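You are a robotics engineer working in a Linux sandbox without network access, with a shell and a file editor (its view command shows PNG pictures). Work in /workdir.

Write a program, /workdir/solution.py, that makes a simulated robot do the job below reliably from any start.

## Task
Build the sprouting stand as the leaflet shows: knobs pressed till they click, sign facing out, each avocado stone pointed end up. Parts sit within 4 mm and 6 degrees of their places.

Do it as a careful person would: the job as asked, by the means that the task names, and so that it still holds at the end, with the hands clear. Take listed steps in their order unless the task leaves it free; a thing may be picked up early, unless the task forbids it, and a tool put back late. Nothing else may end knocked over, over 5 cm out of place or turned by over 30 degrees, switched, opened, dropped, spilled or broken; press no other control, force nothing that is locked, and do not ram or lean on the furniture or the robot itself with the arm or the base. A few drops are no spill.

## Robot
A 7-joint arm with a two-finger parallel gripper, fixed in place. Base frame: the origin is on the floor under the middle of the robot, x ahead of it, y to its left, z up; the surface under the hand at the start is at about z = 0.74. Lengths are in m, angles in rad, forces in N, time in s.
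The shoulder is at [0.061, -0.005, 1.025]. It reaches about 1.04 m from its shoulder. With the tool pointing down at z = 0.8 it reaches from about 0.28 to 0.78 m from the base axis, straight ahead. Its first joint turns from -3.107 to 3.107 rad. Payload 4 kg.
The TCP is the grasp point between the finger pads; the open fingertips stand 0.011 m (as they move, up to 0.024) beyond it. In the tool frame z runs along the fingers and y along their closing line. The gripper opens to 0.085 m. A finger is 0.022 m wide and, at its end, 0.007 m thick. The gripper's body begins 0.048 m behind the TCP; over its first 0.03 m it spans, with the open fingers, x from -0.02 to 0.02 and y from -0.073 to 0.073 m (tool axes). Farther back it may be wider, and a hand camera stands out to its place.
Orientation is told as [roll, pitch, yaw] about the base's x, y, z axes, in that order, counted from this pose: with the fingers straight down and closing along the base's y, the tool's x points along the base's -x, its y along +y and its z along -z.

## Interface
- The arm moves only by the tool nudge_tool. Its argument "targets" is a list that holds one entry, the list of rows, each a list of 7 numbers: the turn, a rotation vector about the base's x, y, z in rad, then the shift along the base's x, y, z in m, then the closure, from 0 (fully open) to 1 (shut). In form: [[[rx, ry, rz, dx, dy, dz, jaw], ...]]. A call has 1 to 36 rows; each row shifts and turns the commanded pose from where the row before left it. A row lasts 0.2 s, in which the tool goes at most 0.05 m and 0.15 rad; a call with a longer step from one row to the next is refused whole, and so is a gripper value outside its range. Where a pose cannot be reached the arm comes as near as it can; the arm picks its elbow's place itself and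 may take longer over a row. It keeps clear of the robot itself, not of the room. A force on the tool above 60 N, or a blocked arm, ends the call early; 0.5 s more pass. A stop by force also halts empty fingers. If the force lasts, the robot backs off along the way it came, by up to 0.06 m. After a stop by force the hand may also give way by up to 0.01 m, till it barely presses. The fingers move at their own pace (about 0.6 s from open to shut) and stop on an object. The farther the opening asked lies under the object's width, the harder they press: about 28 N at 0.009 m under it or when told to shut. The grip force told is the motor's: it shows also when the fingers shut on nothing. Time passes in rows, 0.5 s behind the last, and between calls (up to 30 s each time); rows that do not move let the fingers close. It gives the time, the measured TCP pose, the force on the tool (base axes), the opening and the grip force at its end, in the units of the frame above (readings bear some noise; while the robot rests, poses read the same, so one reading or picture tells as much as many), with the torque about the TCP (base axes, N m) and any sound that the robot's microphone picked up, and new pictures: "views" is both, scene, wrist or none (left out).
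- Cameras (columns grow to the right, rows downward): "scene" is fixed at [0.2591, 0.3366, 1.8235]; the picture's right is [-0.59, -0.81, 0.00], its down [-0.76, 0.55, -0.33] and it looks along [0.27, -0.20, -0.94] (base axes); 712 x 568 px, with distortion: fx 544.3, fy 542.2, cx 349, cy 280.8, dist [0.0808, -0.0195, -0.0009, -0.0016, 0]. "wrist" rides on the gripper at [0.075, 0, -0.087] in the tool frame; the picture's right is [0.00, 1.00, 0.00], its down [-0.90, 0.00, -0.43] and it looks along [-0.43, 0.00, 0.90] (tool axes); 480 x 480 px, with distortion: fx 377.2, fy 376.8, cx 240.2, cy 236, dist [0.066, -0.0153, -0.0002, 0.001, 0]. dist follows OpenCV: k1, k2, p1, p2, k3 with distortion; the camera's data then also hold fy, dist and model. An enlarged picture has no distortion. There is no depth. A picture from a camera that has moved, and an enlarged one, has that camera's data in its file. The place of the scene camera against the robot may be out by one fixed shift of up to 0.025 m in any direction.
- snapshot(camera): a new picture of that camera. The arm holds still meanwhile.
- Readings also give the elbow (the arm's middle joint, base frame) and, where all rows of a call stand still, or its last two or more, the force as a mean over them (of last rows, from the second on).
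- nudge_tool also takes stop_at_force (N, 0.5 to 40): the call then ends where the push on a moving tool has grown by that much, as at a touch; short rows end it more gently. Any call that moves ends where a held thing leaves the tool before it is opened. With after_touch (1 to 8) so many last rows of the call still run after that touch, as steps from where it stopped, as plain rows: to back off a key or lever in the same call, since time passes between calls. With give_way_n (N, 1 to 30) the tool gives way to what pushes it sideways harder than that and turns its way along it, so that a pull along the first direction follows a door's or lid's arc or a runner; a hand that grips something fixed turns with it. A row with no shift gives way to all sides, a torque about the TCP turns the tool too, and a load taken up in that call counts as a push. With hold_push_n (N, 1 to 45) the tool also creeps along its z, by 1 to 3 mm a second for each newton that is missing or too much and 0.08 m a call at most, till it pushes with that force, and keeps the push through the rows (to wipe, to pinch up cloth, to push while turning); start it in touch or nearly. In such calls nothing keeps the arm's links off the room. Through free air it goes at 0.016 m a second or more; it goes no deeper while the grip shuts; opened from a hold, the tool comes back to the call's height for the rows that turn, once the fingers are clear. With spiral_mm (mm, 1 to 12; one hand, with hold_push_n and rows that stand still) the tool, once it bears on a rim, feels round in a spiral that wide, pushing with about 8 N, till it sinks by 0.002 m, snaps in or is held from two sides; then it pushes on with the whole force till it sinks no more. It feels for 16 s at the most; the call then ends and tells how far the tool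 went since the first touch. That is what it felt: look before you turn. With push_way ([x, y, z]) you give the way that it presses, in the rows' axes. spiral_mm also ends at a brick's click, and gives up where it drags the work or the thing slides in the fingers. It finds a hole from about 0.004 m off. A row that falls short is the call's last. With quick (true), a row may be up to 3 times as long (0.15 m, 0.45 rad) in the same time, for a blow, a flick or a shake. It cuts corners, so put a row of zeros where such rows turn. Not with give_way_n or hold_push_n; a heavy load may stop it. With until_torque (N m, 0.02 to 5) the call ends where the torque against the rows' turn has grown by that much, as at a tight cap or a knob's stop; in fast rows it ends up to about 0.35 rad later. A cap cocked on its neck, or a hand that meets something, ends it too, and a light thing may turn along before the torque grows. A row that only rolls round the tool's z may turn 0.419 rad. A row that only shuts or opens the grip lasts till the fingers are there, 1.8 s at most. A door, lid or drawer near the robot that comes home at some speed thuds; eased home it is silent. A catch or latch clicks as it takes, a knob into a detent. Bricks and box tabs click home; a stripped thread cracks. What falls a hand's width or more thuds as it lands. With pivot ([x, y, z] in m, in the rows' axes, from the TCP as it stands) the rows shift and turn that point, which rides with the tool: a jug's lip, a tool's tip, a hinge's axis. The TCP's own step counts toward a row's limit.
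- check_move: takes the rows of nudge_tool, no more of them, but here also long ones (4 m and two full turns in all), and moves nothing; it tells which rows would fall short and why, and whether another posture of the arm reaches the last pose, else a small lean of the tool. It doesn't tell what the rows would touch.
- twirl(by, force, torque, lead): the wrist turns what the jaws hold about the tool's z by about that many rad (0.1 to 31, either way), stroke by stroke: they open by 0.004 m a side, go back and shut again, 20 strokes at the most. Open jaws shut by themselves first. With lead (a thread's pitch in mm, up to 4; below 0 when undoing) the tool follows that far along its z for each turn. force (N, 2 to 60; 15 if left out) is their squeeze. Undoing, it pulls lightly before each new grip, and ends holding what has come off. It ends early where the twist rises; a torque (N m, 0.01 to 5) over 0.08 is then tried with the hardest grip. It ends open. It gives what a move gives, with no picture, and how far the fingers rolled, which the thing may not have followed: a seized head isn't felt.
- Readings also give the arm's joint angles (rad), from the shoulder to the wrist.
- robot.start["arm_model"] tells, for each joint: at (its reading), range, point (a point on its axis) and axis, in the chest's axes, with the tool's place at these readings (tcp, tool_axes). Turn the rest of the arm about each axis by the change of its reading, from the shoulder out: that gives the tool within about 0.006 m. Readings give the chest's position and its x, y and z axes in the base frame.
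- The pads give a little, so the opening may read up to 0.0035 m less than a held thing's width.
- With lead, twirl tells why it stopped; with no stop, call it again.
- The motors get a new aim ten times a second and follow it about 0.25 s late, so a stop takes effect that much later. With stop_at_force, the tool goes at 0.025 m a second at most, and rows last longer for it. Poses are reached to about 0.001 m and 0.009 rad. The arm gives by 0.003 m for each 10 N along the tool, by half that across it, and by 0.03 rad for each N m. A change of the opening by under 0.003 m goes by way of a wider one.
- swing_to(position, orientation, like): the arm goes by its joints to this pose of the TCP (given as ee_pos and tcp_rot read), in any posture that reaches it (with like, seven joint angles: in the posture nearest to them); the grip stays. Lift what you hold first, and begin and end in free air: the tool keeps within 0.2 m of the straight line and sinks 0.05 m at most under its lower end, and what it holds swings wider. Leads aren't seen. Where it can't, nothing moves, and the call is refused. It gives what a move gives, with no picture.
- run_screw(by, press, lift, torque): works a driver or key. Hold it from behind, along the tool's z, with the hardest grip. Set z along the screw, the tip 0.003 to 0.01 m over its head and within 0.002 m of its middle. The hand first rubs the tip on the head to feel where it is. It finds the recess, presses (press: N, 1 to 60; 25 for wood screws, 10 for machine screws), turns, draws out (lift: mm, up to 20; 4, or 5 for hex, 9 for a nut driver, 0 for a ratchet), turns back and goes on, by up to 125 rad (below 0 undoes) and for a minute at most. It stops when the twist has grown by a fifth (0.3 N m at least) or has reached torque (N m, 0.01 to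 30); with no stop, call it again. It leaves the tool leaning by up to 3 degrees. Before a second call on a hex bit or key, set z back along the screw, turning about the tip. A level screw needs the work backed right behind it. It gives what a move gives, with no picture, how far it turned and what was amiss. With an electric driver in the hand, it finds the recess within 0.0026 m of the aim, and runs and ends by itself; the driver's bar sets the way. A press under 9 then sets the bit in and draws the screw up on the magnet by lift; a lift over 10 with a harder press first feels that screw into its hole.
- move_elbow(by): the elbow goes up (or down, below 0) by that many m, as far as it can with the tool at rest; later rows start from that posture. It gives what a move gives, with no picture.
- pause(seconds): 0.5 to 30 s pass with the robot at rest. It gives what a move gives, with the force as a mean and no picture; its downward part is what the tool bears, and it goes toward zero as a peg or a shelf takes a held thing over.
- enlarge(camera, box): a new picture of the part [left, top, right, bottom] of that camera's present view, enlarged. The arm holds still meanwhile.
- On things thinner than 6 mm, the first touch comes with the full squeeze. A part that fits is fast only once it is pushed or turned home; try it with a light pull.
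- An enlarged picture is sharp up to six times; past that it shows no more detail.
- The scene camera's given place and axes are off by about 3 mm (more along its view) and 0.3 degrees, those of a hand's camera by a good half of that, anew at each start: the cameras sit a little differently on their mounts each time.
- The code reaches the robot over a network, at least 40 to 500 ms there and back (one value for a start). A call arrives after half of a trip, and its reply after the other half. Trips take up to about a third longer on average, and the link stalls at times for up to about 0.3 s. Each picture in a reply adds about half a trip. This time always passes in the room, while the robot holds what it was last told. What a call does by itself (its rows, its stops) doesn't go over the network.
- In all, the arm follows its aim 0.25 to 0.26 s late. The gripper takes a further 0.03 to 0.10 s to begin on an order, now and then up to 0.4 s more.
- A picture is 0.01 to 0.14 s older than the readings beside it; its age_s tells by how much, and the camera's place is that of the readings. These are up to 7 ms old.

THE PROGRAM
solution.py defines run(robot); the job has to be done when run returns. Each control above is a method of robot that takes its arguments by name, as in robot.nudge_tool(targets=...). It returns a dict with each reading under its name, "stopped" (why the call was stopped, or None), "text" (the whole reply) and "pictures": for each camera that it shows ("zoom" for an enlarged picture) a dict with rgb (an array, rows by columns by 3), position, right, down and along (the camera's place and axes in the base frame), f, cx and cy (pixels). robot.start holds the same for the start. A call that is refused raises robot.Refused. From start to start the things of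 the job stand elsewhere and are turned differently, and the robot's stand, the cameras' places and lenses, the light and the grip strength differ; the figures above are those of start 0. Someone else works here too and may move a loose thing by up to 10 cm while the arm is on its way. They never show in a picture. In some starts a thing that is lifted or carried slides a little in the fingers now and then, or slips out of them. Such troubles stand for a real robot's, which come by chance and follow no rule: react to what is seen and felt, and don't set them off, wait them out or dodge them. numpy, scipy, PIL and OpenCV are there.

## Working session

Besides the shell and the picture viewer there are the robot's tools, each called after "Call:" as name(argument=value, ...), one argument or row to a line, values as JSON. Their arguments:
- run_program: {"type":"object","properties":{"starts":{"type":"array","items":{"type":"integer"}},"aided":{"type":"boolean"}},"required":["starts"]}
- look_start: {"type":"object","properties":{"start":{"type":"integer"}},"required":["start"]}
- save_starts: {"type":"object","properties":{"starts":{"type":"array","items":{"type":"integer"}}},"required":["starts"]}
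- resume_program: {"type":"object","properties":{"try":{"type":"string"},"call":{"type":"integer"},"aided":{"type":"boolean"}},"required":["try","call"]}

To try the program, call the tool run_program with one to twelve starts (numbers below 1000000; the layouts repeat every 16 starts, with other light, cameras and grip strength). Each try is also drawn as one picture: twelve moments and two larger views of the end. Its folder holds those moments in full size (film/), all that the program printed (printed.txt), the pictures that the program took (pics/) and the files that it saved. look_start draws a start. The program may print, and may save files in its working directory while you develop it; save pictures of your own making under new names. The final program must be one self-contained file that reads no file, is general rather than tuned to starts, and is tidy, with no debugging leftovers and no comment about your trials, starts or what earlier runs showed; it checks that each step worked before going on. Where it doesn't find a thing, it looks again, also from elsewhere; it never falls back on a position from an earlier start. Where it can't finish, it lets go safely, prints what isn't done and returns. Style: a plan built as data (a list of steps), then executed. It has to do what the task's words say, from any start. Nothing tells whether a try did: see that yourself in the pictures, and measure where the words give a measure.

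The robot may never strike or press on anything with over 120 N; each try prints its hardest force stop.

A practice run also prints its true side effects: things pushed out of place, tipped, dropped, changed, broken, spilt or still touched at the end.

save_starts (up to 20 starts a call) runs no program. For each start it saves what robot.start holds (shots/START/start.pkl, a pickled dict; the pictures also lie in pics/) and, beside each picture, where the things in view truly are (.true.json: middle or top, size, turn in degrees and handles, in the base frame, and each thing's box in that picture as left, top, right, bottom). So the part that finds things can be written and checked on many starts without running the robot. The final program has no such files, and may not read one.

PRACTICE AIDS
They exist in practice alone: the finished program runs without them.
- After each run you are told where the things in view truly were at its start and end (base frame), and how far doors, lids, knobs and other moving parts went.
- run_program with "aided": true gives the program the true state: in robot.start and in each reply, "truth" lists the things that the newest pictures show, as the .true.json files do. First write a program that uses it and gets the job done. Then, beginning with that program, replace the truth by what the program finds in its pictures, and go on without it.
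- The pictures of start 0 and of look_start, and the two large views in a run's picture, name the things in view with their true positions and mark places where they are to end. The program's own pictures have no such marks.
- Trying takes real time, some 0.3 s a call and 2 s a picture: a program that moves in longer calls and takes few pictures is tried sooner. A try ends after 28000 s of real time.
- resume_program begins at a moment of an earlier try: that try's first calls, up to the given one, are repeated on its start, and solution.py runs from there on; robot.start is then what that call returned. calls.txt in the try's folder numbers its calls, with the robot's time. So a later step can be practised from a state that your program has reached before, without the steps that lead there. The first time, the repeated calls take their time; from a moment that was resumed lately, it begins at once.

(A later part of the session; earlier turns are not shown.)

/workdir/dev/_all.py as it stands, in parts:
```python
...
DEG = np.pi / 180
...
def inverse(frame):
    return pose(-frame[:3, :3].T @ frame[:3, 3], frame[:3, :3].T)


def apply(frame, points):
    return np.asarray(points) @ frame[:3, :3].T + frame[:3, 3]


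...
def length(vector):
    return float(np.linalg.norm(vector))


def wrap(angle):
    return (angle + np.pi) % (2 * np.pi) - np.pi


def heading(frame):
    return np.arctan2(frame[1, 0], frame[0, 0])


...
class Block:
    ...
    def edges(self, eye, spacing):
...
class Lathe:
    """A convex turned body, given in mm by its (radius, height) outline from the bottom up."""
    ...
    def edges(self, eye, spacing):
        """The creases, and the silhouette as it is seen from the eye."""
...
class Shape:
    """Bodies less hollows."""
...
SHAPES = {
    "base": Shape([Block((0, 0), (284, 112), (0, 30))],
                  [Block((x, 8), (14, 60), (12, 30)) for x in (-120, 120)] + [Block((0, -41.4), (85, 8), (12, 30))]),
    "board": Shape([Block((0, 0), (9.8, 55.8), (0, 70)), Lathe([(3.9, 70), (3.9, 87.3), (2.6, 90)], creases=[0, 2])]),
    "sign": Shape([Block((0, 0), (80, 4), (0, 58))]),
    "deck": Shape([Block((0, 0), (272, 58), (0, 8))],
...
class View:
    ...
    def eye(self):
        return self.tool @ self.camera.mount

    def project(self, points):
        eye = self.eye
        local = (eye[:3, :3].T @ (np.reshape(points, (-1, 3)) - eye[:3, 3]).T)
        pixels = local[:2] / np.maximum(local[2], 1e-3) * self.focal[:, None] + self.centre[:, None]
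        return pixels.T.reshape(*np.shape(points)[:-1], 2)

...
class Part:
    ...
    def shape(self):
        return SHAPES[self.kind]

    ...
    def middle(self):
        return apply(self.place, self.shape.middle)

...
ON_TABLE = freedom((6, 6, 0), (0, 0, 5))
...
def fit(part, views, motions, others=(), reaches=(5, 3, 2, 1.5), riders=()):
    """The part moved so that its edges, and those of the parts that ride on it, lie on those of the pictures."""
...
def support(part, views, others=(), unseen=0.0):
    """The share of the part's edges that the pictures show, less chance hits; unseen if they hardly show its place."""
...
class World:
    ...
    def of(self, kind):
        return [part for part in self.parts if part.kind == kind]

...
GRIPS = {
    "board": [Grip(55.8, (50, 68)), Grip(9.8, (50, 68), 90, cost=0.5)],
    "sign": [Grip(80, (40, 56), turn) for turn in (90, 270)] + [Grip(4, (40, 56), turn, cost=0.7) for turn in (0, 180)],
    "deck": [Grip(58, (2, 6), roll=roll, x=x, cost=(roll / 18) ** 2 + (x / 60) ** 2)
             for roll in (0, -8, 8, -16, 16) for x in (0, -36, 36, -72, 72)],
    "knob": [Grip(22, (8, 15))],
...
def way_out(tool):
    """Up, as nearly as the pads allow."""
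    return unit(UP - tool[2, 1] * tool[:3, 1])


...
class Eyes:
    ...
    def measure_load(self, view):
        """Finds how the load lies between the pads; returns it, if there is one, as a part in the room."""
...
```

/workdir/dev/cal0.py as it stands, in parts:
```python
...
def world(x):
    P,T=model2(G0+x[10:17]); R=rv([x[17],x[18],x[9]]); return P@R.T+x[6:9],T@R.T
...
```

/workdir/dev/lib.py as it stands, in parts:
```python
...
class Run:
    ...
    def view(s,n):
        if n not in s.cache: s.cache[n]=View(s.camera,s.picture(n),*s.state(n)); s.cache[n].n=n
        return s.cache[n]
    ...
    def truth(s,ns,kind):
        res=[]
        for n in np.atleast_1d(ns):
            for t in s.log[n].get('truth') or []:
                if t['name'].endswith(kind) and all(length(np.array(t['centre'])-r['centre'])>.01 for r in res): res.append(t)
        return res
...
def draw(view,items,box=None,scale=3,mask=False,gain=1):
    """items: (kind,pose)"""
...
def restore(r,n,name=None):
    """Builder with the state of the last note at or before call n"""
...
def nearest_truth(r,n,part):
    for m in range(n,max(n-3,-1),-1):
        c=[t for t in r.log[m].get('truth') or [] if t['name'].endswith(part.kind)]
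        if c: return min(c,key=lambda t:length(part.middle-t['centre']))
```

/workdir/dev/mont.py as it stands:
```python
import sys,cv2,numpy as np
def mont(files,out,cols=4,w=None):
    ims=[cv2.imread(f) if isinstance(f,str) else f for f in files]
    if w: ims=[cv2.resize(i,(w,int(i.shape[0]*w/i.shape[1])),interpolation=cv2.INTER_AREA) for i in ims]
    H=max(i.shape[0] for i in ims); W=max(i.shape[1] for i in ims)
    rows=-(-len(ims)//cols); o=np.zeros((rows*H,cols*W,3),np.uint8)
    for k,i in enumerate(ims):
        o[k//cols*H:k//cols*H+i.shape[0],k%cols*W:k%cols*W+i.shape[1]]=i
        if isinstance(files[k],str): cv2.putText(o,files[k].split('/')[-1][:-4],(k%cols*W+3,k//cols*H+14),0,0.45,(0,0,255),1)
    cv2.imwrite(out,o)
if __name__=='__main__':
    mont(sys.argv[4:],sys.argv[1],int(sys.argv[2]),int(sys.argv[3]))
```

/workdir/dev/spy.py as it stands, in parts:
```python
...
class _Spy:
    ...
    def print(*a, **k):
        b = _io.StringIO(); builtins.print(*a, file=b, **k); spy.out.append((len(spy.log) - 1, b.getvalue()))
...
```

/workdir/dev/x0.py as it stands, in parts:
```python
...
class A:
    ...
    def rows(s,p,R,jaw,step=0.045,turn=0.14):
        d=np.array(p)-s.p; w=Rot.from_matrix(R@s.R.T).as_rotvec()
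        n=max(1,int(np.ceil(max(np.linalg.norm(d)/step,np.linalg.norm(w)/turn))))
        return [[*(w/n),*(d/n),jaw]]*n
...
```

View /workdir/dev/o.png

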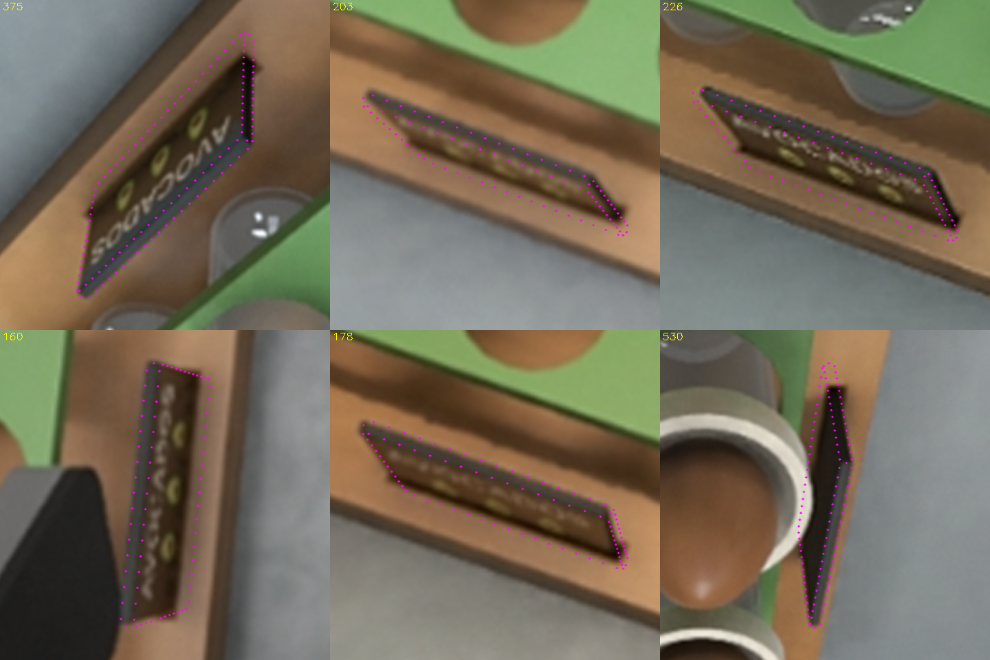

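```bash
cd /workdir; python dev/calls.py 015_start40 209 220 collar | cut -c1-170; awk -F'[][]' '$2>=218 && $2<=297' runs/015_start40/out.txt | grep -v support | cut -c1-190 | head -64
```

```text
209 snaps | [461   0 750] y108 t0
210 nudge1 t525 [565.5 216.5 918. ] F[-0.8 -0.1  0.1] w70.5   | [461   0 750] y108 t0
211 nudge16 t529 [658.6 -62.6 864.1] F[ 0.6  0.6 -0.2] w70.5   | [658 -62 750] y28 t0
212 nudge5 t530 [659.1 -62.5 814.2] F[ 0.7 -0.3  0.3] w70.5   | [658 -62 750] y28 t0
213 snaps | [658 -62 750] y28 t0
214 nudge2 t532 [659.3 -61.5 796.3] F[-0.1 -0.9  0.4] w70.5   | [658 -62 750] y28 t0
215 nudge7 stop_=5 t534 [658.4 -61.6 763.7] F[ 0.   0.1 -0.9] w70.5   | [658 -62 750] y28 t0
216 nudge2 t535 [658.4 -61.8 764. ] F[-0.4 -0.2  1.2] w53.9   | [658 -62 750] y28 t1
217 nudge3 t537 [658.5 -61.9 788.5] F[-0.1 -0.3 -1.3] w53.9   | [658 -62 775] y28 t1
218 nudge18 t539 [650.6  71.9 833.2] F[0.2 1.3 0.6] w41.3 in row 8: the held thing left the tool; the   | [657  15 750] y68 t0
219 nudge7 t541 [650.5  70.8 982.6] F[ 0.5  0.3 -0.5] w41.3   | [657  15 750] y68 t0
220 nudge2 t542 [650.6  70.9 982.4] F[-0.2 -0.3  0.1] w84.6   | [657  15 750] y68 t0
[218] middle collar: the part left the fingers
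[218] free_hand 
[220] survey 
[242] review [v222 v224 v226..]
[242]   relocate base(558.9,288.6,754.5 y-90.9 t0.0) [v222 v224 v226..] -> True base(561.5,286.9,754.5 y-90.9 t0.0) 2.0s
[242]    search sign 0  1.9s
[242]    search sign 1 0.19@514,-406,782t8 0.12@513,-404,797t3 0.10@519,-416,769t7 0.08@942,-131,807t2 7.9s
[242] examine sign(422.4,608.9,773.5 y-77.5 t0.0) False
[248]    search sign 0  0.0s
[248]    search sign 1  0.1s
[248]    search sign 2  0.7s
[248] examine sign(514.3,-406.1,781.8 y-68.0 t8.4) False
[248]    search sign 0  0.0s
[248]    search sign 1  0.0s
[248]    search sign 2  0.0s
[248]    search sign 2 0.51@208,697,810t90 0.38@953,-84,801t94 0.35@953,-54,801t91 0.33@953,-114,801t88 0.33@952,-0,803t89 50.4s
[248] examine sign(207.9,696.9,810.1 y-1.1 t90.2) False
[254]    search sign 0  0.0s
[254]    search sign 1  0.1s
[254]    search sign 2  1.0s
[254] examine sign(953.2,-84.4,800.9 y171.0 t94.4) False
[261]    search sign 0  0.0s
[261]    search sign 1  0.2s
[261]    search sign 2 0.46@971,-73,776t147 0.45@972,-93,775t30 0.44@976,-83,767t32 0.43@977,-115,765t30 0.43@973,-62,772t23 6.8s
[261]   read_sign sign(956.6,-82.3,794.9 y177.2 t91.4) [v257 v259 v261] -> 0.00 sign(956.6,-82.3,794.9 y177.2 t88.6) 0.1s
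[261]    search collar 0 0.44@659,15,750t0 0.16@927,501,750t0 0.15@801,-304,750t0 0.15@947,-317,750t0 0.13@939,227,750t0 2.5s
[261]    search collar 1 0.53@658,15,751t1 0.46@867,-412,775t72 0.40@951,-337,797t97 0.40@926,-296,776t60 0.40@829,137,781t68 98.6s
[261] examine collar(658.5,15.0,751.4 y-0.0 t0.6) False
[268]    search collar 0 0.28@658,17,750t0 0.08@652,-5,750t0 0.05@684,1,750t0 1.3s
[268]    search collar 1 0.27@658,15,748t0 0.14@656,12,764t59 0.12@671,28,767t91 0.12@647,20,777t3 0.12@656,-3,777t62 7.5s
[268]    search collar 2 0.27@658,15,748t0 0.15@657,4,766t111 0.14@647,19,768t107 0.13@663,23,767t126 17.2s
[268] examine collar(867.4,-412.2,774.9 y-124.9 t72.1) False
[268]    search collar 0  0.0s
[268]    search collar 1  0.0s
[268]    search collar 2  0.0s
[268] examine collar(951.1,-336.8,797.3 y-109.3 t97.5) False
[268]    search collar 0  0.0s
[268]    search collar 1  0.0s
[268]    search collar 2  0.0s
[268] examine collar(926.2,-296.3,776.0 y13.5 t60.0) False
[268]    search collar 0  0.0s
[268]    search collar 1  0.0s
[268]    search collar 2  0.0s
[268] examine collar(829.4,137.3,780.7 y-0.1 t68.4) False
[279]    search collar 0 0.11@859,112,750t0 0.09@862,129,750t0 0.06@858,162,750t0 1.0s
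[279]    search collar 1 0.28@828,101,795t64 0.26@828,151,795t64 0.18@863,162,796t93 0.15@837,171,779t62 0.15@838,170,796t88 7.6s
[279]    search collar 2 0.30@840,134,801t127 0.29@840,114,801t127 0.28@832,154,797t54 0.27@840,170,800t128 0.27@856,146,780t127 22.4s
[279]    search collar 2 0.54@887,-417,796t72 0.54@658,15,751t0 0.53@855,-373,855t72 0.52@822,180,799t76 0.49@949,523,782t123 531.7s
[279] examine collar(887.2,-417.0,796.3 y-124.6 t72.0) False
[279]    search collar 0  0.0s
[279]    search collar 1  0.0s
[279]    search collar 2  0.0s
[279] examine collar(854.8,-372.9,855.2 y-124.6 t71.8) False
[279]    search collar 0  0.0s
[279]    search collar 1  0.0s
[279]    search collar 2  0.0s
[279] examine collar(822.0,179.6,799.3 y0.1 t76.3) False
[289]    search collar 0 0.14@850,165,750t0 0.12@854,213,750t0 0.12@854,185,750t0 0.9s
[289]    search collar 1 0.29@828,146,798t60 0.27@827,169,796t64 0.26@827,193,797t64 0.20@840,156,775t67 0.18@839,209,794t63 7.0s
[289]    search collar 2 0.29@832,163,797t53 0.29@833,144,796t54 0.27@839,201,800t126 0.25@843,148,778t57 0.22@852,204,781t128 21.8s
[289] examine collar(949.5,522.9,782.3 y14.2 t123.0) False
[297]    search collar 0  0.0s
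[297]    search collar 1 0.28@911,486,767t83 0.14@975,534,778t60 0.14@977,500,781t62 0.13@980,488,798t91 0.13@979,515,796t65 10.1s
[297]    search collar 2 0.48@976,555,778t41 0.32@946,489,803t45 0.27@962,491,853t144 0.24@950,556,801t139 0.23@976,494,776t35 27.1s
```

```bash
cd /workdir; o(){ awk -F'[][]' -v a=$2 -v b=$3 '$2>=a && $2<=b' runs/015_start$1/out.txt | cut -c1-${4:-200}; }; o 38 0 58 | grep -i 'sign\|rack\|base'; o 38 94 94; echo; o 37 273 304 | grep -v '^\S* *support base'; python dev/calls.py 015_start37 273 305 stone | cut -c1-150 | grep -v snaps
```

```text
[23]    search base 0 0.45@391,223,755t0 8.2s
[40]    search rack 0 0.44@443,520,749t0 14.3s
[40]    search sign 0 0.43@398,498,774t0 0.07@525,-371,774t0 1.5s
[40]    support sign(398.0,498.5,774.2 y-65.2 t0.0) 0.43
[40] examine sign(398.0,498.5,774.2 y-65.2 t0.0) True
[46]    support sign(397.4,498.6,774.2 y-64.7 t0.0) 0.41
[46]    search sign 0  0.0s
[46]    search sign 1  0.1s
[46]    search sign 2 0.08@413,496,777t41 1.5s
[46]    search sign 1 0.43@398,498,775t0 0.18@949,-285,795t16 0.13@944,-213,800t6 0.12@949,-279,798t7 12.0s
[46] examine sign(949.1,-285.2,795.0 y-55.4 t15.8) False
[53]    support sign(950.4,-285.4,795.3 y-59.2 t21.8) 0.12
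[53]    search sign 0 0.16@970,-318,774t0 0.13@969,-294,774t0 0.13@970,-278,774t0 0.11@962,-322,774t0 1.1s
[53]    search sign 1 0.38@971,-322,766t6 0.38@968,-328,774t8 0.25@961,-324,792t6 0.20@978,-261,761t1 0.20@963,-277,791t2 3.1s
[53]    search sign 2 0.39@972,-320,779t19 0.36@975,-254,773t162 0.34@975,-259,773t97 0.33@975,-291,772t20 0.32@980,-257,759t37 9.0s
[53]   read_sign sign(971.3,-322.1,766.0 y-91.8 t6.0) [v49 v51 v53] -> 0.00 sign(971.3,-322.1,766.0 y88.2 t6.0) 0.0s
[94]    support board(273.3,198.4,795.6 y-171.3 t0.5) 0.56
[94]   inspect board(273.0,198.1,797.2 y-171.4 t0.6) right end board -> None board(273.3,198.4,795.6 y-171.3 t0.5) 0.1s
[94] work_on sign
[94] sign: found no way to take hold of it
[94] free_hand 

[273]    support collar(402.2,207.5,865.0 y-165.4 t0.1) 0.66
[273]   inspect collar(402.2,207.3,864.0 y-165.4 t0.1) right collar -> None collar(402.2,207.5,865.0 y-165.4 t0.1) 0.1s
[273] work_on middle stone
[273] pick_up Move(1.8 stone(481.8,411.2,768.6 y0.0 t0.0) w38 lean0)
[276]    support stone(482.4,411.2,767.9 y-0.0 t0.0) 0.67
[276]   relocate stone(481.8,411.2,768.6 y0.0 t0.0) [v276] [] -> True stone(482.4,411.2,767.9 y-0.0 t0.0) 0.1s
[282] insert middle stone [  0.   8. 118.]
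[284]   load stone(469.9,225.0,914.7 y-90.5 t0.6) shift [-0.5  0.1 -0.2] turn [-0. -0.  0.] support 0.61
[284]    search base 0 0.24@535,251,755t0 1.8s
[284]   relocate base(468.8,233.8,755.0 y-165.1 t0.0) [v284] [stone(469.9,225.0,914.7 y-90.5 t0.6)] -> False  2.8s
[286]   load stone(471.0,224.5,996.4 y-90.1 t0.4) shift [ 0.4  0.  -0.3] turn [-0.  0. -0.] support 0.66
[286]    search base 0 0.12@515,298,755t0 1.4s
[286]   relocate base(468.8,233.8,755.0 y-165.1 t0.0) [v286] [stone(471.0,224.5,996.4 y-90.1 t0.4)] -> True base(468.5,234.0,755.0 y-165.3 t0.0) 2.2s
[286]   aim_at middle stone [470.5 226.3 858. ] v286 -> [470.2 227.4 858. ]  0.0s
[288]   load stone(469.0,225.7,914.3 y-90.6 t0.4) shift [-0.3 -0.   0.2] turn [-0. -0.  0.] support 0.60
[288]    search base 0 0.26@543,319,755t0 1.7s
[288]   relocate base(468.5,234.0,755.0 y-165.3 t0.0) [v288] [stone(469.0,225.7,914.3 y-90.6 t0.4)] -> True base(542.9,319.2,755.0 y-164.9 t0.0) 2.5s
[288]   aim_at middle stone [545.  311.5 858. ] v288 -> [544.4 312.8 858. ]  0.0s
[290]   load stone(543.4,312.5,914.7 y-90.1 t0.4) shift [ 0.1 -0.1 -0.1] turn [-0.  0.  0.] support 0.51
[290]    search base 0 0.36@484,237,755t0 1.5s
[290]   relocate base(542.9,319.2,755.0 y-164.9 t0.0) [v290] [stone(543.4,312.5,914.7 y-90.1 t0.4)] -> True base(483.8,237.2,755.0 y-165.1 t0.0) 2.5s
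[290]   aim_at middle stone [485.9 229.5 858. ] v290 -> [485.  230.8 858. ]  0.0s
[292]   load stone(485.1,232.0,914.6 y-90.1 t0.3) shift [ 0.3  0.  -0.2] turn [0. 0. 0.] support 0.65
[292]    search base 0 0.22@382,276,755t0 0.11@613,295,755t0 1.7s
[292]   relocate base(483.8,237.2,755.0 y-165.1 t0.0) [v292] [stone(485.1,232.0,914.6 y-90.1 t0.3)] -> True base(483.7,237.3,755.0 y-165.0 t0.0) 2.9s
[292]   aim_at middle stone [485.8 229.5 858. ] v292 -> [485.  230.9 858. ]  0.0s
[304]    support stone(483.7,229.4,881.9 y-90.1 t1.3) 0.05
[304] middle stone: the stone is not in its seat
[304] free_hand 
274 nudge7 t583 [480.3 410.2 859.4] F[ 0.4 -0.1  0.1] w54.7   | [548 412 767] y-89 t0
275 nudge3 t585 [481.1 411.2 837.5] F[-0.3  0.   1.2] w54.7   | [548 412 767] y-89 t0
277 nudge2 t587 [481.6 411.5 817.6] F[-0.5 -0.6  0.6] w54.7   | [482 411 767] y-89 t0
278 nudge3 t588 [482.5 411.4 819. ] F[-0.3  0.   0.3] w54.7   | [482 411 767] y-89 t0
279 nudge3 t589 [482.7 410.9 818.5] F[ 0.9 -0.3  0.6] w54.7   | [482 411 767] y-89 t0
280 nudge7 stop_=5 t591 [482.4 410.5 786.4] F[ 0.1 -0.2 -0.3] w54.7   | [482 411 767] y-89 t0
281 nudge2 t593 [482.2 410.3 786.3] F[-0.2  0.3  0.5] w36.6   | [482 411 767] y-89 t1
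282 nudge3 t594 [482.2 410.2 811.7] F[-0.1 -0.1 -0.9] w36.6   | [482 410 793] y-89 t1
283 nudge16 t598 [469.9 225.1 932.9] F[ 0.2 -0.4  0.1] w36.6   | [470 225 914] y1 t0
285 nudge4 t603 [ 470.9  224.2 1014.3] F[ 0.1 -0.4  0.2] w36.6   | [471 224 995] y1 t1
287 nudge7 t608 [468.9 225.8 932.4] F[-0.5 -0.3 -0.8] w36.6   | [469 226 913] y1 t1
289 nudge6 t612 [543.3 312.4 932.7] F[-0.2  0.2  0.5] w36.6   | [543 312 913] y1 t1
291 nudge5 t617 [484.9 231.7 932.4] F[ 0.  -0.4 -0.5] w36.6   | [485 232 913] y1 t1
293 nudge5 stop_=6 t622 [484.9 228.4 916.6] F[ 1.1  0.9 -0.6] w36.6   | [485 229 897] y1 t1
294 nudge3 t624 [485.  228.6 916.8] F[ 0.2 -0.1 -0.1] w36.6   | [485 229 898] y1 t1
295 nudge3 t625 [485.1 229.7 916.9] F[0.2 0.1 0.3] w36.6   | [485 230 898] y1 t1
296 nudge3 t626 [485.1 229.6 917. ] F[ 0.1 -0.5 -0.6] w36.6   | [485 230 898] y1 t1
297 nudge17 stop_=3 t629 [483.6 229.5 904.1] F[ 0.   0.3 -0.7] w36.6 in row 11: the force on the tool changed by   | [484 229 885] y1 t1
298 nudge2 t630 [483.7 229.3 905.2] F[-0.1 -0.5  0.4] w46.3   | [477 227 882] y1 t4
299 nudge5 t632 [484.2 228.8 956.2] F[-0.4 -0.5  0. ] w46.3   | [471 226 881] y6 t7
300 nudge1 t633 [484.  228.7 962.2] F[ 0.6  0.3 -0.1] w46.3   | [471 226 881] y6 t7
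301 nudge7 t636 [ 485.2  289.5 1008.2] F[ 0.6 -0.7  0.1] w46.3   | [471 226 881] y6 t7
303 nudge16 t640 [403.5 229.9 995.5] F[ 0.  -0.2  0.5] w46.3   | [471 226 881] y6 t7
305 nudge1 t641 [ 403.   229.9 1000. ] F[-0.1  0.3  0.3] w46.3   | [471 226 881] y6 t7
```

```bash
cd /workdir; o(){ awk -F'[][]' -v a=$2 -v b=$3 '$2>=a && $2<=b' runs/015_start$1/out.txt | cut -c1-${4:-200}; }; o 36 80 88 150; python dev/calls.py 015_start36 83 88 board | cut -c1-150 | tail -4;  o 36 170 187 | grep -v '^\S* *support base'; python dev/calls.py 015_start36 178 187 deck | cut -c1-150 | grep -v snaps; python dev/calls.py 015_start36 350 353 | cut -c1-250 | grep -v search; cd dev; python - <<'E'
from lib import *
r=Run('015_start36'); print(r.log[352]['text'][:600])
E
```

```text
[80]    support board(362.1,273.5,795.5 y-58.6 t0.1) 0.48
[80]   inspect board(362.1,273.7,796.1 y-60.0 t0.2) left end board -> None board(362.1,273.5,795.5 y-58.6 t0.1) 0.1s
[80] work_on right end board
[80] pick_up Move(0.6 board(607.5,535.3,789.1 y13.2 t0.0) w55.8 lean20)
[84]    support board(606.6,533.7,789.1 y16.2 t0.0) 0.10
[84]    search board 0 0.21@602,522,789t0 1.1s
[84]    support board(601.8,522.3,789.1 y-14.0 t0.0) 0.20
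[84]   relocate board(607.5,535.3,789.1 y13.2 t0.0) [v84] [] -> False  1.2s
[86]    support board(606.5,535.3,789.1 y18.3 t0.0) 0.17
[86]    search board 0 0.23@560,540,789t0 0.18@605,549,789t0 1.1s
[86]    support board(560.2,540.1,789.1 y6.1 t0.0) 0.22
[86]    support board(604.7,546.8,789.1 y6.5 t0.0) 0.22
[86]   relocate board(607.5,535.3,789.1 y13.2 t0.0) [v86] [] -> False  1.2s
[88]    support board(608.0,536.3,789.1 y11.0 t0.0) 0.25
[88]    search board 0 0.21@605,545,789t0 0.15@549,536,789t0 0.13@560,494,789t0 1.1s
[88]    support board(605.1,543.1,789.1 y7.0 t0.0) 0.23
[88]    support board(548.8,536.2,789.1 y25.2 t0.0) 0.13
[88]   relocate board(607.5,535.3,789.1 y13.2 t0.0) [v88] [] -> False  1.2s
[88] right end board: the board is not where it was
[88] free_hand 
85 nudge4 t317 [605.5 534.7 960.1] F[ 0.4  0.2 -0.1] w71.9   | [592 523 790] y11 t0
86 snaps | [592 523 790] y11 t0
87 nudge5 t320 [ 587.9  515.3 1059.4] F[ 0.4 -0.7  0. ] w71.9   | [592 523 790] y11 t0
88 snaps | [592 523 790] y11 t0
[170]    support sign(379.5,143.8,779.7 y-60.5 t0.3) 0.51
[170]   read_sign sign(379.5,143.8,779.7 y-60.5 t0.3) [v166 v170] -> 0.83  0.1s
[170]   inspect sign(379.5,145.1,780.1 y-60.5 t0.0) sign -> None sign(379.5,143.8,779.7 y-60.5 t0.3) 1.0s
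[170] work_on deck
[170] pick_up Move(2.7 deck(685.9,175.4,758.7 y90.0 t0.5) w58 lean0r-8x0)
[173]    support deck(685.2,174.0,758.9 y90.2 t0.5) 0.60
[173]   relocate deck(685.9,175.4,758.7 y90.0 t0.5) [v173] [] -> True deck(685.2,174.0,758.9 y90.2 t0.5) 0.1s
[177] insert deck [-0.  8. 82.]
[181]   load deck(422.8,169.2,866.9 y-60.6 t0.3) shift [-0.6 -0.5 -0.2] turn [0.1 0.  0.1] support 0.66
[181]   relocate base(415.4,165.5,754.1 y-60.2 t0.0) [v181] [deck(422.8,169.2,866.9 y-60.6 t0.3)] -> True base(415.5,164.5,754.1 y-60.1 t0.0) 0.1s
[181]   aim_at deck [422.4 168.5 821.1] v181 -> [422.2 167.9 821.1]  0.0s
[187]    support deck(422.0,167.9,826.5 y-59.8 t0.2) 0.11
[187] deck: the deck is not in its seat
[187] free_hand 
178 nudge8 t580 [ 684.3  173.6 1063.1] F[ 0.5  0.4 -1.5] w58.6   | [ 686  175 1053] y-90 t0
179 nudge36 t588 [423.9 170.7 876.3] F[-0.4  0.8  0.2] w58.6   | [424 168 866] y119 t0
180 nudge2 t589 [424.  170.5 875.6] F[ 0.3 -0.7 -0.2] w58.6   | [424 168 866] y119 t0
182 nudge5 stop_=6 t592 [423.8 169.1 858.3] F[ 0.2  0.1 -0.9] w58.6   | [423 167 849] y120 t0
183 nudge11 stop_=6 t594 [423.7 169.5 845.4] F[-0.8 -0.4 -0.1] w58.6 in row 7: the force on the tool changed by a  | [423 167 836] y119 t5
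184 nudge6 stop_=12 t596 [423.6 168.7 833.3] F[-0.4 -1.1  0. ] w58.1 in row 6: the force on the tool changed by a  | [425 167 836] y119 t5
185 nudge2 t598 [423.6 168.7 833.3] F[ 0.6 -0.4  0.4] w66.0   | [425 167 836] y119 t5
186 nudge5 t599 [430.1 173.4 883.1] F[ 0.1 -0.5 -0.7] w66.0   | [425 167 836] y119 t5
350 snaps
351 nudge2 t1436 [ 467.9 -354.3 1044.7] F[-0.2  0.8  0.8] w84.9  
352 nudge36 t1443 [ 309.  -264.5 1087.6] F[ 0.1 -0.3 -0.1] w84.9  
     > deck: a move ended early (out of reach)
     > free_hand
353 nudge1 t1444 [ 308.5 -263.4 1090.7] F[ 0.  -0.8  0. ] w84.9  
clock: 1443.1
ee_pos: [0.309, -0.2645, 1.0876]
tcp_rot: [0.002, -0.488, 1.798]
wrist_force: [0.1, -0.3, -0.1]
ft_torque: [0.0, -0.03, -0.01]
grip_width: 0.0849
grasp_force: 0.1
joint angles: [-0.361, 0.618, 1.138, 1.283, 2.628, -2.056, -3.058]
elbow: [0.2885, -0.0955, 1.3665]
out of reach, approached as far as the arm can: row 30 (row 30: joint 6, 7 at its end (1 is at the shoulder); short by 0.015 m and 0.122 rad)
joints allow a turn about the tool's z of: [0.0, -6.283]
chest position: [-0.0, -0.0001, 1.025]
chest axes: [[1.0, 0.0, 0.0], [0.0, 1.0, 0.0], [0.0, 0.0, 1.0]]
```

```bash
cd /workdir/dev; export OMP_NUM_THREADS=1 OPENBLAS_NUM_THREADS=1; cat > t15.py <<'E'
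from lib import *
from multiprocessing import Pool
GOOD=['014_start28','014_start29']+['015_start%d'%s for s in (35,37,38,39,41,42,43)]
def tcentre(p): # truth gives the middle of the bounding box
    return p.middle
def job(pat):
    cv2.setNumThreads(1); r=Run(pat); rows=[]; lastins=-1
    for note in r.notes:
        if note[0]=='insert': fresh=True
        if note[0]=='set_down': fresh=False
        if note[0]!='measure_load' or not fresh: continue
        fresh=False; n=note[1]; b=restore(r,n,'measure_load'); v=r.view(n); ld=b.pilot.load
        p=Part(ld.kind,v.tool@ld.place); t=nearest_truth(r,n,p)
        if t is None or length(t['centre']-p.middle)>.02: continue
        h=b.eyes.measure_load(v)[0]; c=v.tool[:3,1]; A=np.c_[np.cross(c,way_out(v.tool)),c,way_out(v.tool)]
        ye=lambda q:wrap(2*(heading(q.place)-t['yaw']*DEG))/2/DEG if not q.shape.round else 0
        rows.append((ld.kind,pat[-2:],n,*((p.middle-t['centre'])@A*1e3),ye(p),*((h.middle-t['centre'])@A*1e3),ye(h),t['tilt']))
        r.cache.clear()
    return rows
if __name__=='__main__':
    with Pool(2) as P: R=sum(P.map(job,GOOD),[])
    for k in GRIPS:
        a=np.array([x[3:] for x in R if x[0]==k]); print(k,len(a),'prior med',np.median(a[:,:4],0),'rms',np.sqrt((a[:,:4]**2).mean(0)),'| meas med',np.median(a[:,4:8],0),'rms',np.sqrt((a[:,4:8]**2).mean(0)))
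    for x in R:
        if max(np.abs(x[3:-1]))>2: print(x[:3],np.array(x[3:7]).round(1),np.array(x[7:]).round(1))
E
python t15.py; python - <<'E'
from lib import *
for d in sorted(glob.glob('/workdir/runs/015*')):
    if not os.path.exists(d+'/log.pkl'): continue
    r=Run(d.split('/')[-1]); Q=np.array([e['joint angles'] for e in r.log[2:] if 'joint angles' in e])
    st=[x for x in r.notes if x[0]=='survey'][0]; B=st[2]['parts'][0][1]; t=r.truth(range(1,st[1]),'base')[0]
    print(d[-2:],'cal',st[1],(apply(B,[0,0,.015])-t['centre'])*1e3,'q3',Q[:,2].min(),Q[:,2].max(),'q5',Q[:,4].min(),Q[:,4].max(),'q6',Q[:,5].min(),Q[:,5].max(),'q7',Q[:,6].min(),Q[:,6].max())
E
```

```text
board 18 prior med [ 0.12  0.13 -0.21  0.87] rms [0.76 0.39 0.6  1.03] | meas med [ 0.71  0.05 -0.45  0.11] rms [0.94 0.46 1.24 0.38]
sign 9 prior med [ 0.13  0.14 -0.1   0.21] rms [0.43 0.32 0.47 0.55] | meas med [ 0.48  0.26 -0.52 -0.12] rms [0.8  0.54 1.35 0.33]
deck 8 prior med [-0.03  0.12 -0.16 -0.14] rms [0.71 0.23 0.8  0.31] | meas med [-0.25  0.49  0.36 -0.07] rms [0.5  0.45 0.59 0.32]
knob 17 prior med [-0.41 -0.14 -0.5   0.  ] rms [0.68 0.28 0.94 0.  ] | meas med [-0.05  0.13 -0.76  0.  ] rms [1.19 0.31 1.12 0.  ]
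beaker 21 prior med [-0.42 -0.03 -0.35  0.  ] rms [1.03 0.35 0.61 0.  ] | meas med [-0.8   0.23  0.1   0.  ] rms [1.01 0.54 1.23 0.  ]
collar 22 prior med [ 0.03  0.09 -0.29  0.  ] rms [0.49 0.34 0.79 0.  ] | meas med [-0.08  0.17  0.48  0.  ] rms [0.38 0.5  0.75 0.  ]
stone 31 prior med [ 0.43  0.16 -0.03  0.  ] rms [0.77 0.4  1.19 0.  ] | meas med [0.54 0.34 0.11 0.  ] rms [0.84 0.52 0.49 0.  ]
('knob', '29', 211) [ 0.6 -0.6 -1.2  0. ] [ 3.5 -0.3 -2.8  0.   2. ]
('knob', '35', 169) [-0.5 -0.1  0.3  0. ] [ 2.4 -0.3 -1.9  0.   0. ]
('stone', '35', 335) [ 1.   0.  -2.8  0. ] [ 0.  -0.3  0.3  0.   3. ]
('beaker', '39', 344) [-2.8  0.7 -0.   0. ] [ 0.4  1.  -3.9  0.   0. ]
('stone', '39', 556) [-0.   0.5 -3.5  0. ] [-0.7  0.6 -0.3  0.   0. ]
('board', '42', 79) [ 0.2  0.4 -0.8  1.1] [ 0.6  1.  -2.   0.6  0. ]
('sign', '42', 252) [ 0.1 -0.6  0.   0.3] [ 1.5 -0.2  3.3  0.4  1. ]
('board', '43', 58) [ 1.  -0.  -0.7  1.3] [ 2.  -0.  -3.3  0.3  1. ]
('beaker', '43', 252) [ 0.7 -0.2 -0.7  0. ] [ 0.3 -0.1 -2.9  0.   0. ]
('stone', '43', 361) [ 1.6  0.2 -1.1  0. ] [ 2.   0.2 -0.6  0.   1. ]
('stone', '43', 512) [ 1.5  0.5 -3.7  0. ] [ 0.7  0.6 -0.4  0.   1. ]
35 cal 42 [-0.19  0.58  0.15] q3 -1.148 1.525 q5 -1.129 1.054 q6 -0.01 1.979 q7 -1.984 2.405
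36 cal 23 [ 1.06  0.03 -0.94] q3 -1.555 2.594 q5 -1.424 2.632 q6 -2.061 1.916 q7 -3.063 2.318
37 cal 37 [-0.84  0.27 -0.01] q3 -2.766 2.59 q5 -1.899 2.66 q6 -2.056 2.061 q7 -3.061 3.014
38 cal 34 [-0.21 -0.37  0.22] q3 -1.693 2.569 q5 -1.553 1.094 q6 0.447 1.976 q7 -2.525 3.044
39 cal 37 [ 0.23 -0.02 -0.11] q3 -2.443 1.88 q5 -2.733 1.611 q6 -1.731 2.049 q7 -2.704 3.06
40 cal 23 [ 1.39  0.31 -0.48] q3 -1.543 1.744 q5 -1.41 1.431 q6 0.161 2.014 q7 -2.224 1.82
41 cal 35 [-0.54 -0.24  0.  ] q3 -0.789 2.731 q5 -1.588 1.0 q6 0.304 2.049 q7 -2.564 3.028
42 cal 34 [ 0.14  0.21 -0.4 ] q3 -1.585 0.518 q5 -1.204 1.461 q6 0.218 1.857 q7 -2.407 2.628
43 cal 33 [-0.46  0.96 -1.08] q3 -1.25 0.71 q5 -0.84 1.333 q6 0.412 2.011 q7 -1.803 1.918
```

```bash
cd /workdir; o(){ awk -F'[][]' -v a=$2 -v b=$3 '$2>=a && $2<=b' runs/015_start$1/out.txt | cut -c1-${4:-200}; }; o 39 323 344 170 | grep -v 'support base'; python dev/calls.py 015_start39 323 342 beaker | cut -c1-150 | grep snaps; o 39 186 195 150;  python dev/calls.py 015_start39 186 195 knob | cut -c1-150 | tail -7; python dev/calls.py 015_start41 144 154 knob | cut -c1-150 | tail -8;  python dev/calls.py 015_start41 214 220 beaker | cut -c1-150 | tail -4
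```

```text
[323]    support beaker(527.9,294.5,815.5 y178.5 t0.3) 0.43
[323]   inspect beaker(529.1,294.1,815.9 y178.5 t0.2) middle beaker -> None beaker(527.9,294.5,815.5 y178.5 t0.3) 0.1s
[323] work_on left beaker
[323] pick_up Move(0.1 beaker(366.1,348.7,785.9 y0.0 t0.0) w44 lean0)
[327]    support beaker(366.5,347.8,785.9 y0.0 t0.0) 0.17
[327]    search beaker 0 0.12@368,349,786t0 0.09@407,362,786t0 0.07@440,287,786t0 0.07@332,323,786t0 0.06@291,407,786t0 0.8s
[327]    support beaker(367.1,348.2,785.9 y0.0 t0.0) 0.20
[327]    support beaker(407.3,362.1,785.9 y0.0 t0.0) 0.10
[327]   relocate beaker(366.1,348.7,785.9 y0.0 t0.0) [v327] [] -> False  0.9s
[329]    support beaker(367.0,347.0,785.9 y0.0 t0.0) 0.33
[329]   relocate beaker(366.1,348.7,785.9 y0.0 t0.0) [v329] [] -> True beaker(367.0,347.0,785.9 y0.0 t0.0) 0.0s
[329] work_on left beaker
[329] pick_up Move(0.1 beaker(367.0,347.0,785.9 y0.0 t0.0) w44 lean0)
[332]    support beaker(366.7,346.8,785.9 y0.0 t0.0) 0.16
[332]    search beaker 0 0.16@368,349,786t0 0.09@353,385,786t0 0.07@341,320,786t0 0.07@425,389,786t0 0.07@376,309,786t0 0.7s
[332]    support beaker(366.8,348.0,785.9 y0.0 t0.0) 0.16
[332]    support beaker(352.8,385.3,785.9 y-0.0 t0.0) 0.08
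[332]   relocate beaker(367.0,347.0,785.9 y0.0 t0.0) [v332] [] -> False  0.8s
[334]    support beaker(367.3,346.1,785.9 y0.0 t0.0) 0.26
[334]    search beaker 0 0.30@366,347,786t0 0.14@408,359,786t0 0.12@353,386,786t0 0.11@340,313,786t0 0.11@429,323,786t0 0.8s
[334]    support beaker(367.2,346.2,785.9 y-0.0 t0.0) 0.27
[334]    support beaker(407.5,359.4,785.9 y0.0 t0.0) 0.13
[334]   relocate beaker(367.0,347.0,785.9 y0.0 t0.0) [v334] [] -> True beaker(367.3,346.1,785.9 y0.0 t0.0) 0.9s
[334] work_on left beaker
[334] pick_up Move(0.1 beaker(367.3,346.1,785.9 y0.0 t0.0) w44 lean0)
[337]    support beaker(367.3,346.2,785.9 y0.0 t0.0) 0.20
[337]    search beaker 0 0.12@368,347,786t0 0.10@340,380,786t0 0.10@404,415,786t0 0.09@406,360,786t0 0.07@421,296,786t0 0.7s
[337]    support beaker(367.7,346.3,785.9 y0.0 t0.0) 0.16
[337]    support beaker(340.4,379.6,785.9 y-0.0 t0.0) 0.11
[337]   relocate beaker(367.3,346.1,785.9 y0.0 t0.0) [v337] [] -> True beaker(367.3,346.2,785.9 y0.0 t0.0) 0.8s
[341] insert left beaker [-72.   8.  30.]
[344]   load beaker(529.4,365.0,891.2 y-136.7 t1.3) shift [-3.3  0.3  3.8] turn [-0.   1.1  0. ] support 0.28
[344]   relocate base(522.2,294.4,754.9 y-91.5 t0.0) [v344] [beaker(529.4,365.0,891.2 y-136.7 t1.3)] -> True base(522.1,294.6,754.9 y-91.3 t0.0) 0.3s
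[344]   aim_at left beaker [531.7 366.4 769.9] v344 -> [530.9 367.1 769.9]  0.0s
323 snaps | [528 295 816] y7 t0
327 snaps | [366 349 786] y163 t0
329 snaps | [366 349 786] y163 t0
332 snaps | [366 349 786] y163 t0
334 snaps | [366 349 786] y163 t0
337 snaps | [366 349 786] y163 t0
[186]    support knob(532.5,414.8,840.2 y133.3 t0.1) 0.49
[186]   inspect knob(532.6,414.4,840.4 y133.3 t0.2) left knob -> None knob(532.5,414.8,840.2 y133.3 t0.1) 0.1s
[186] work_on right knob
[186] pick_up Move(0.8 knob(376.2,87.3,750.4 y-0.0 t0.0) w22 lean-5)
[189]    support knob(377.0,86.7,750.4 y-0.0 t0.0) 0.58
[189]   relocate knob(376.2,87.3,750.4 y-0.0 t0.0) [v189] [] -> True knob(377.0,86.7,750.4 y-0.0 t0.0) 0.1s
[195] right knob: the fingers did not get hold of the knob
[195] free_hand 
189 snaps | [376  87 750] y-93 t0
190 nudge2 t425 [375.8  89.7 797.6] F[-0.5 -0.4 -0.1] w37.8   | [376  87 750] y-93 t0
191 nudge3 t427 [378.5  87.4 798.9] F[0.3 0.2 1. ] w37.8   | [376  87 750] y-93 t0
192 nudge7 stop_=5 t429 [378.5  87.  767.1] F[ 0.1 -0.2 -0.5] w37.8   | [316  90 750] y-95 t0
193 nudge2 t430 [378.6  87.1 767.2] F[-0.5  0.1 -1.3] w9.5   | [316  90 750] y-95 t0
194 nudge2 t431 [378.6  87.1 767.2] F[ 0.  -0.5  0.8] w37.3   | [316  90 750] y-95 t0
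195 nudge3 t432 [378.8  87.  817.7] F[-1.4 -0.6 -0.3] w37.3   | [316  90 750] y-95 t0
147 snaps | [375 -65 750] y0 t0
148 nudge2 t369 [374.7 -65.1 799.5] F[-0.6  0.5 -0.1] w37.5   | [375 -65 750] y0 t0
149 nudge3 t370 [375.7 -64.3 798.6] F[-0.6 -1.3 -0.1] w37.5   | [ 361 -122  750] y1 t0
150 nudge7 stop_=5 t372 [375.4 -63.9 766.6] F[-1.1  0.  -0.4] w37.5   | [ 361 -122  750] y1 t0
151 nudge3 t374 [375.9 -65.2 766.7] F[-0.5 -0.3 -0.4] w37.5   | [ 361 -122  750] y1 t0
152 nudge2 t376 [375.9 -65.2 766.7] F[-0.2  0.  -1.2] w9.0   | [ 361 -122  750] y1 t0
153 nudge2 t377 [375.9 -65.2 766.7] F[-0.4  0.4 -0.5] w38.2   | [ 361 -122  750] y1 t0
154 nudge3 t379 [374.9 -66.1 816.5] F[ 0.4 -0.2 -0.1] w38.2   | [ 361 -122  750] y1 t0
217 nudge3 t547 [ 672.1 -166.5  853.2] F[-0.1 -0.2  0.7] w43.1   | [ 672 -165  786] y64 t0
218 nudge1 t548 [ 672.1 -166.5  855.7] F[ 0.4 -0.1  0.1] w31.8 in row 1: the held thing left the tool; the   | [ 677 -167  786] y64 t0
219 nudge6 t550 [ 672.6 -166.6  989.7] F[0.5 0.1 0.6] w31.8   | [ 677 -167  786] y64 t0
220 nudge2 t552 [ 672.6 -166.7  989.7] F[-0.2  0.6 -0.3] w84.9   | [ 677 -167  786] y64 t0
```

```bash
cd /workdir/dev; export OMP_NUM_THREADS=1 OPENBLAS_NUM_THREADS=1; cat > t16.py <<'E'
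from lib import *
r=Run('015_start39'); b=restore(r,323); p=min(b.world.of('beaker'),key=lambda p:p.middle[0])
ims=[draw(r.view(n),[('beaker',p.place)],(0,0,480,480),1) for n in (327,329)]
ims[0]=np.hstack([np.clip(r.view(327).rgb[...,::-1],0,255).astype(np.uint8),ims[0]])
b=restore(r,344,'measure_load'); v=r.view(344)
ims+= [draw(v,[('beaker',v.tool@b.pilot.load.place)],(0,0,480,480),1)]
cv2.imwrite('o.png',np.vstack([ims[0],np.hstack(ims[1:])]))
E
rm -f o.png; python t16.py
```

```text
(no output)
```

View /workdir/dev/o.png

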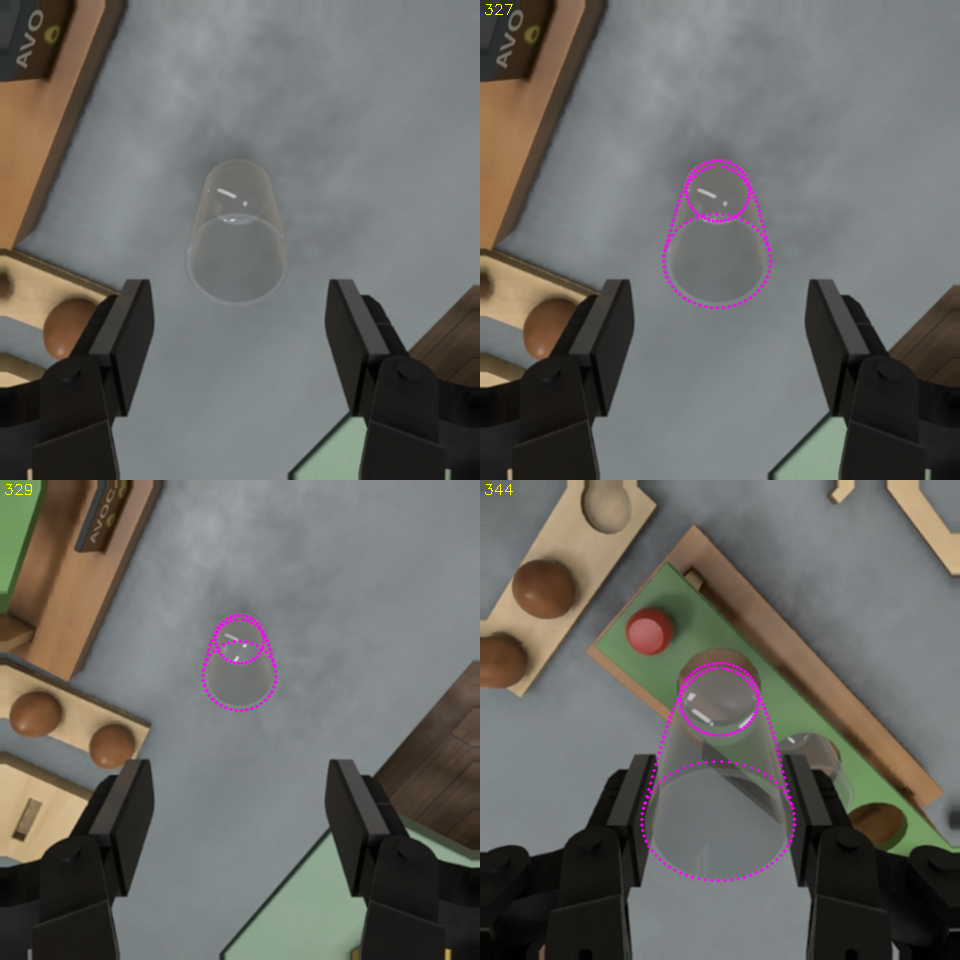

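```bash
cd /workdir/dev; export OMP_NUM_THREADS=1 OPENBLAS_NUM_THREADS=1; cat > t16.py <<'E'
from lib import *
ims=[]
for pat in ('015_start39','015_start35','015_start41','015_start43','015_start37','014_start28'):
    r=Run(pat); note=[x for x in r.notes if x[0]=='relocate' and x[3].startswith('beaker')][1]; n=note[1]; b=restore(r,n,'relocate')
    v=r.view(n); p=min(b.world.of('beaker'),key=lambda p:length(p.middle-v.tool[:3,3])); p=fit(p,[v],ON_TABLE,(),(3,2))
    c=v.project(p.middle); x,y=c.astype(int); crop=v.rgb[y-80:y+100,x-75:x+75]
    m=np.median(crop); crop=np.clip((crop-m)*5+128,0,255).astype(np.uint8)[...,::-1]
    o=cv2.resize(crop,None,fx=2.4,fy=2.4,interpolation=cv2.INTER_CUBIC).copy()
    P,_=p.shape.edges(apply(inverse(p.place),v.eye[:3,3]),.006)
    for u in (v.project(apply(p.place,P))-[x-75,y-80]+.5)*2.4: cv2.circle(o,tuple(u.astype(int)),1,(255,0,255),-1)
    ims.append(o); print(pat,support(p,[v]))
cv2.imwrite('o.png',np.vstack([np.hstack(ims[:3]),np.hstack(ims[3:])]))
E
rm -f o.png; python t16.py
```

```text
015_start39 0.17931585831505664
015_start35 0.11531039371318491
015_start41 0.3083932049807557
015_start43 0.21658264206540112
015_start37 0.20501753470609746
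014_start28 0.29582317344885545
```

View /workdir/dev/o.png

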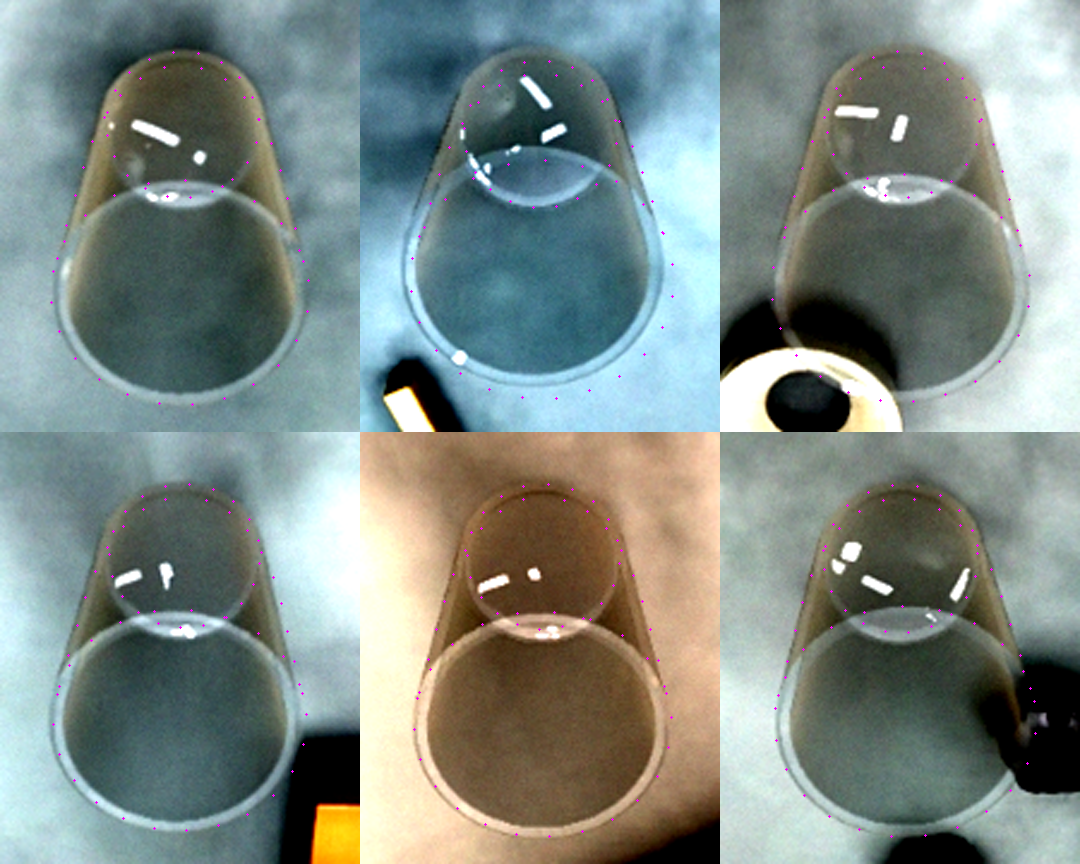

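```bash
cd /workdir/dev; export OMP_NUM_THREADS=1 OPENBLAS_NUM_THREADS=1; cat > t17.py <<'E'
from lib import *
GOOD=['014_start28','014_start29']+['015_start%d'%s for s in (35,37,39,41,43)]
D=[];H=[]
for pat in GOOD:
    r=Run(pat)
    for note in r.notes:
        if note[0]=='relocate' and note[3].startswith('beaker'):
            n=note[1]; b=restore(r,n,'relocate'); v=r.view(n); p=min(b.world.of('beaker'),key=lambda p:length(p.middle-v.tool[:3,3]))
            t=nearest_truth(r,n,p)
            if length(t['centre']-p.middle)<.005 and v.tool[2,3]<.92: D.append((v,p,t))
print(len(D))
def model(ro,ri,rb,zb,rs):
    B=[Lathe([(rb,0),(rs,4.4),(rs,92)],creases=[])]
    for rr,z in((ro,92),(ri,92),(rb,zb)):
        if rr: B.append(Lathe([(rr,z-.01),(rr,z)],creases=[1]))
    return Shape(B,clear=True)
def test(*m):
    SHAPES['beaker']=model(*m); S=[];E=[]
    for v,p,t in D:
        f=fit(p,[v],ON_TABLE,(),(8,5,3,2,1.5)); S.append(support(f,[v])); E.append((f.middle-t['centre'])[:2]*1e3)
    print(m,'support %.2f min %.2f'%(np.mean(S),np.min(S)),'rms %.2f max %.1f'%(np.sqrt(np.mean(np.square(E))),np.abs(E).max()))
test(22,0,20,0,22)
for ri in (19.4,19.8,20.2,20.6): test(0,ri,20,0,22)
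for ro in (21.2,21.6,22): test(ro,20,20,0,22)
for rs in (21.4,21.7,22.3): test(0,20,20,0,rs)
for rb,zb in ((19,0),(21,0),(19,2),(20,2),(21,2),(20,4),(21,4)): test(0,20,rb,zb,22)
E
python t17.py
```

```text
25
(22, 0, 20, 0, 22) support 0.25 min 0.16 rms 0.98 max 2.8
(0, 19.4, 20, 0, 22) support 0.23 min 0.12 rms 0.98 max 2.6
(0, 19.8, 20, 0, 22) support 0.24 min 0.11 rms 1.02 max 2.2
(0, 20.2, 20, 0, 22) support 0.23 min 0.16 rms 1.06 max 2.7
(0, 20.6, 20, 0, 22) support 0.24 min 0.21 rms 1.10 max 2.3
(21.2, 20, 20, 0, 22) support 0.26 min 0.16 rms 0.96 max 2.3
(21.6, 20, 20, 0, 22) support 0.26 min 0.16 rms 1.01 max 2.4
(22, 20, 20, 0, 22) support 0.22 min 0.13 rms 1.02 max 2.5
(0, 20, 20, 0, 21.4) support 0.25 min 0.14 rms 1.11 max 2.6
(0, 20, 20, 0, 21.7) support 0.23 min 0.17 rms 1.09 max 2.2
(0, 20, 20, 0, 22.3) support 0.23 min 0.16 rms 0.94 max 1.9
(0, 20, 19, 0, 22) support 0.23 min 0.14 rms 1.13 max 2.6
(0, 20, 21, 0, 22) support 0.25 min 0.17 rms 0.89 max 2.6
(0, 20, 19, 2, 22) support 0.27 min 0.16 rms 1.10 max 2.5
(0, 20, 20, 2, 22) support 0.22 min 0.14 rms 1.13 max 2.6
(0, 20, 21, 2, 22) support 0.27 min 0.16 rms 0.91 max 2.6
(0, 20, 20, 4, 22) support 0.22 min 0.15 rms 1.12 max 2.6
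(0, 20, 21, 4, 22) support 0.28 min 0.15 rms 0.96 max 2.7
```

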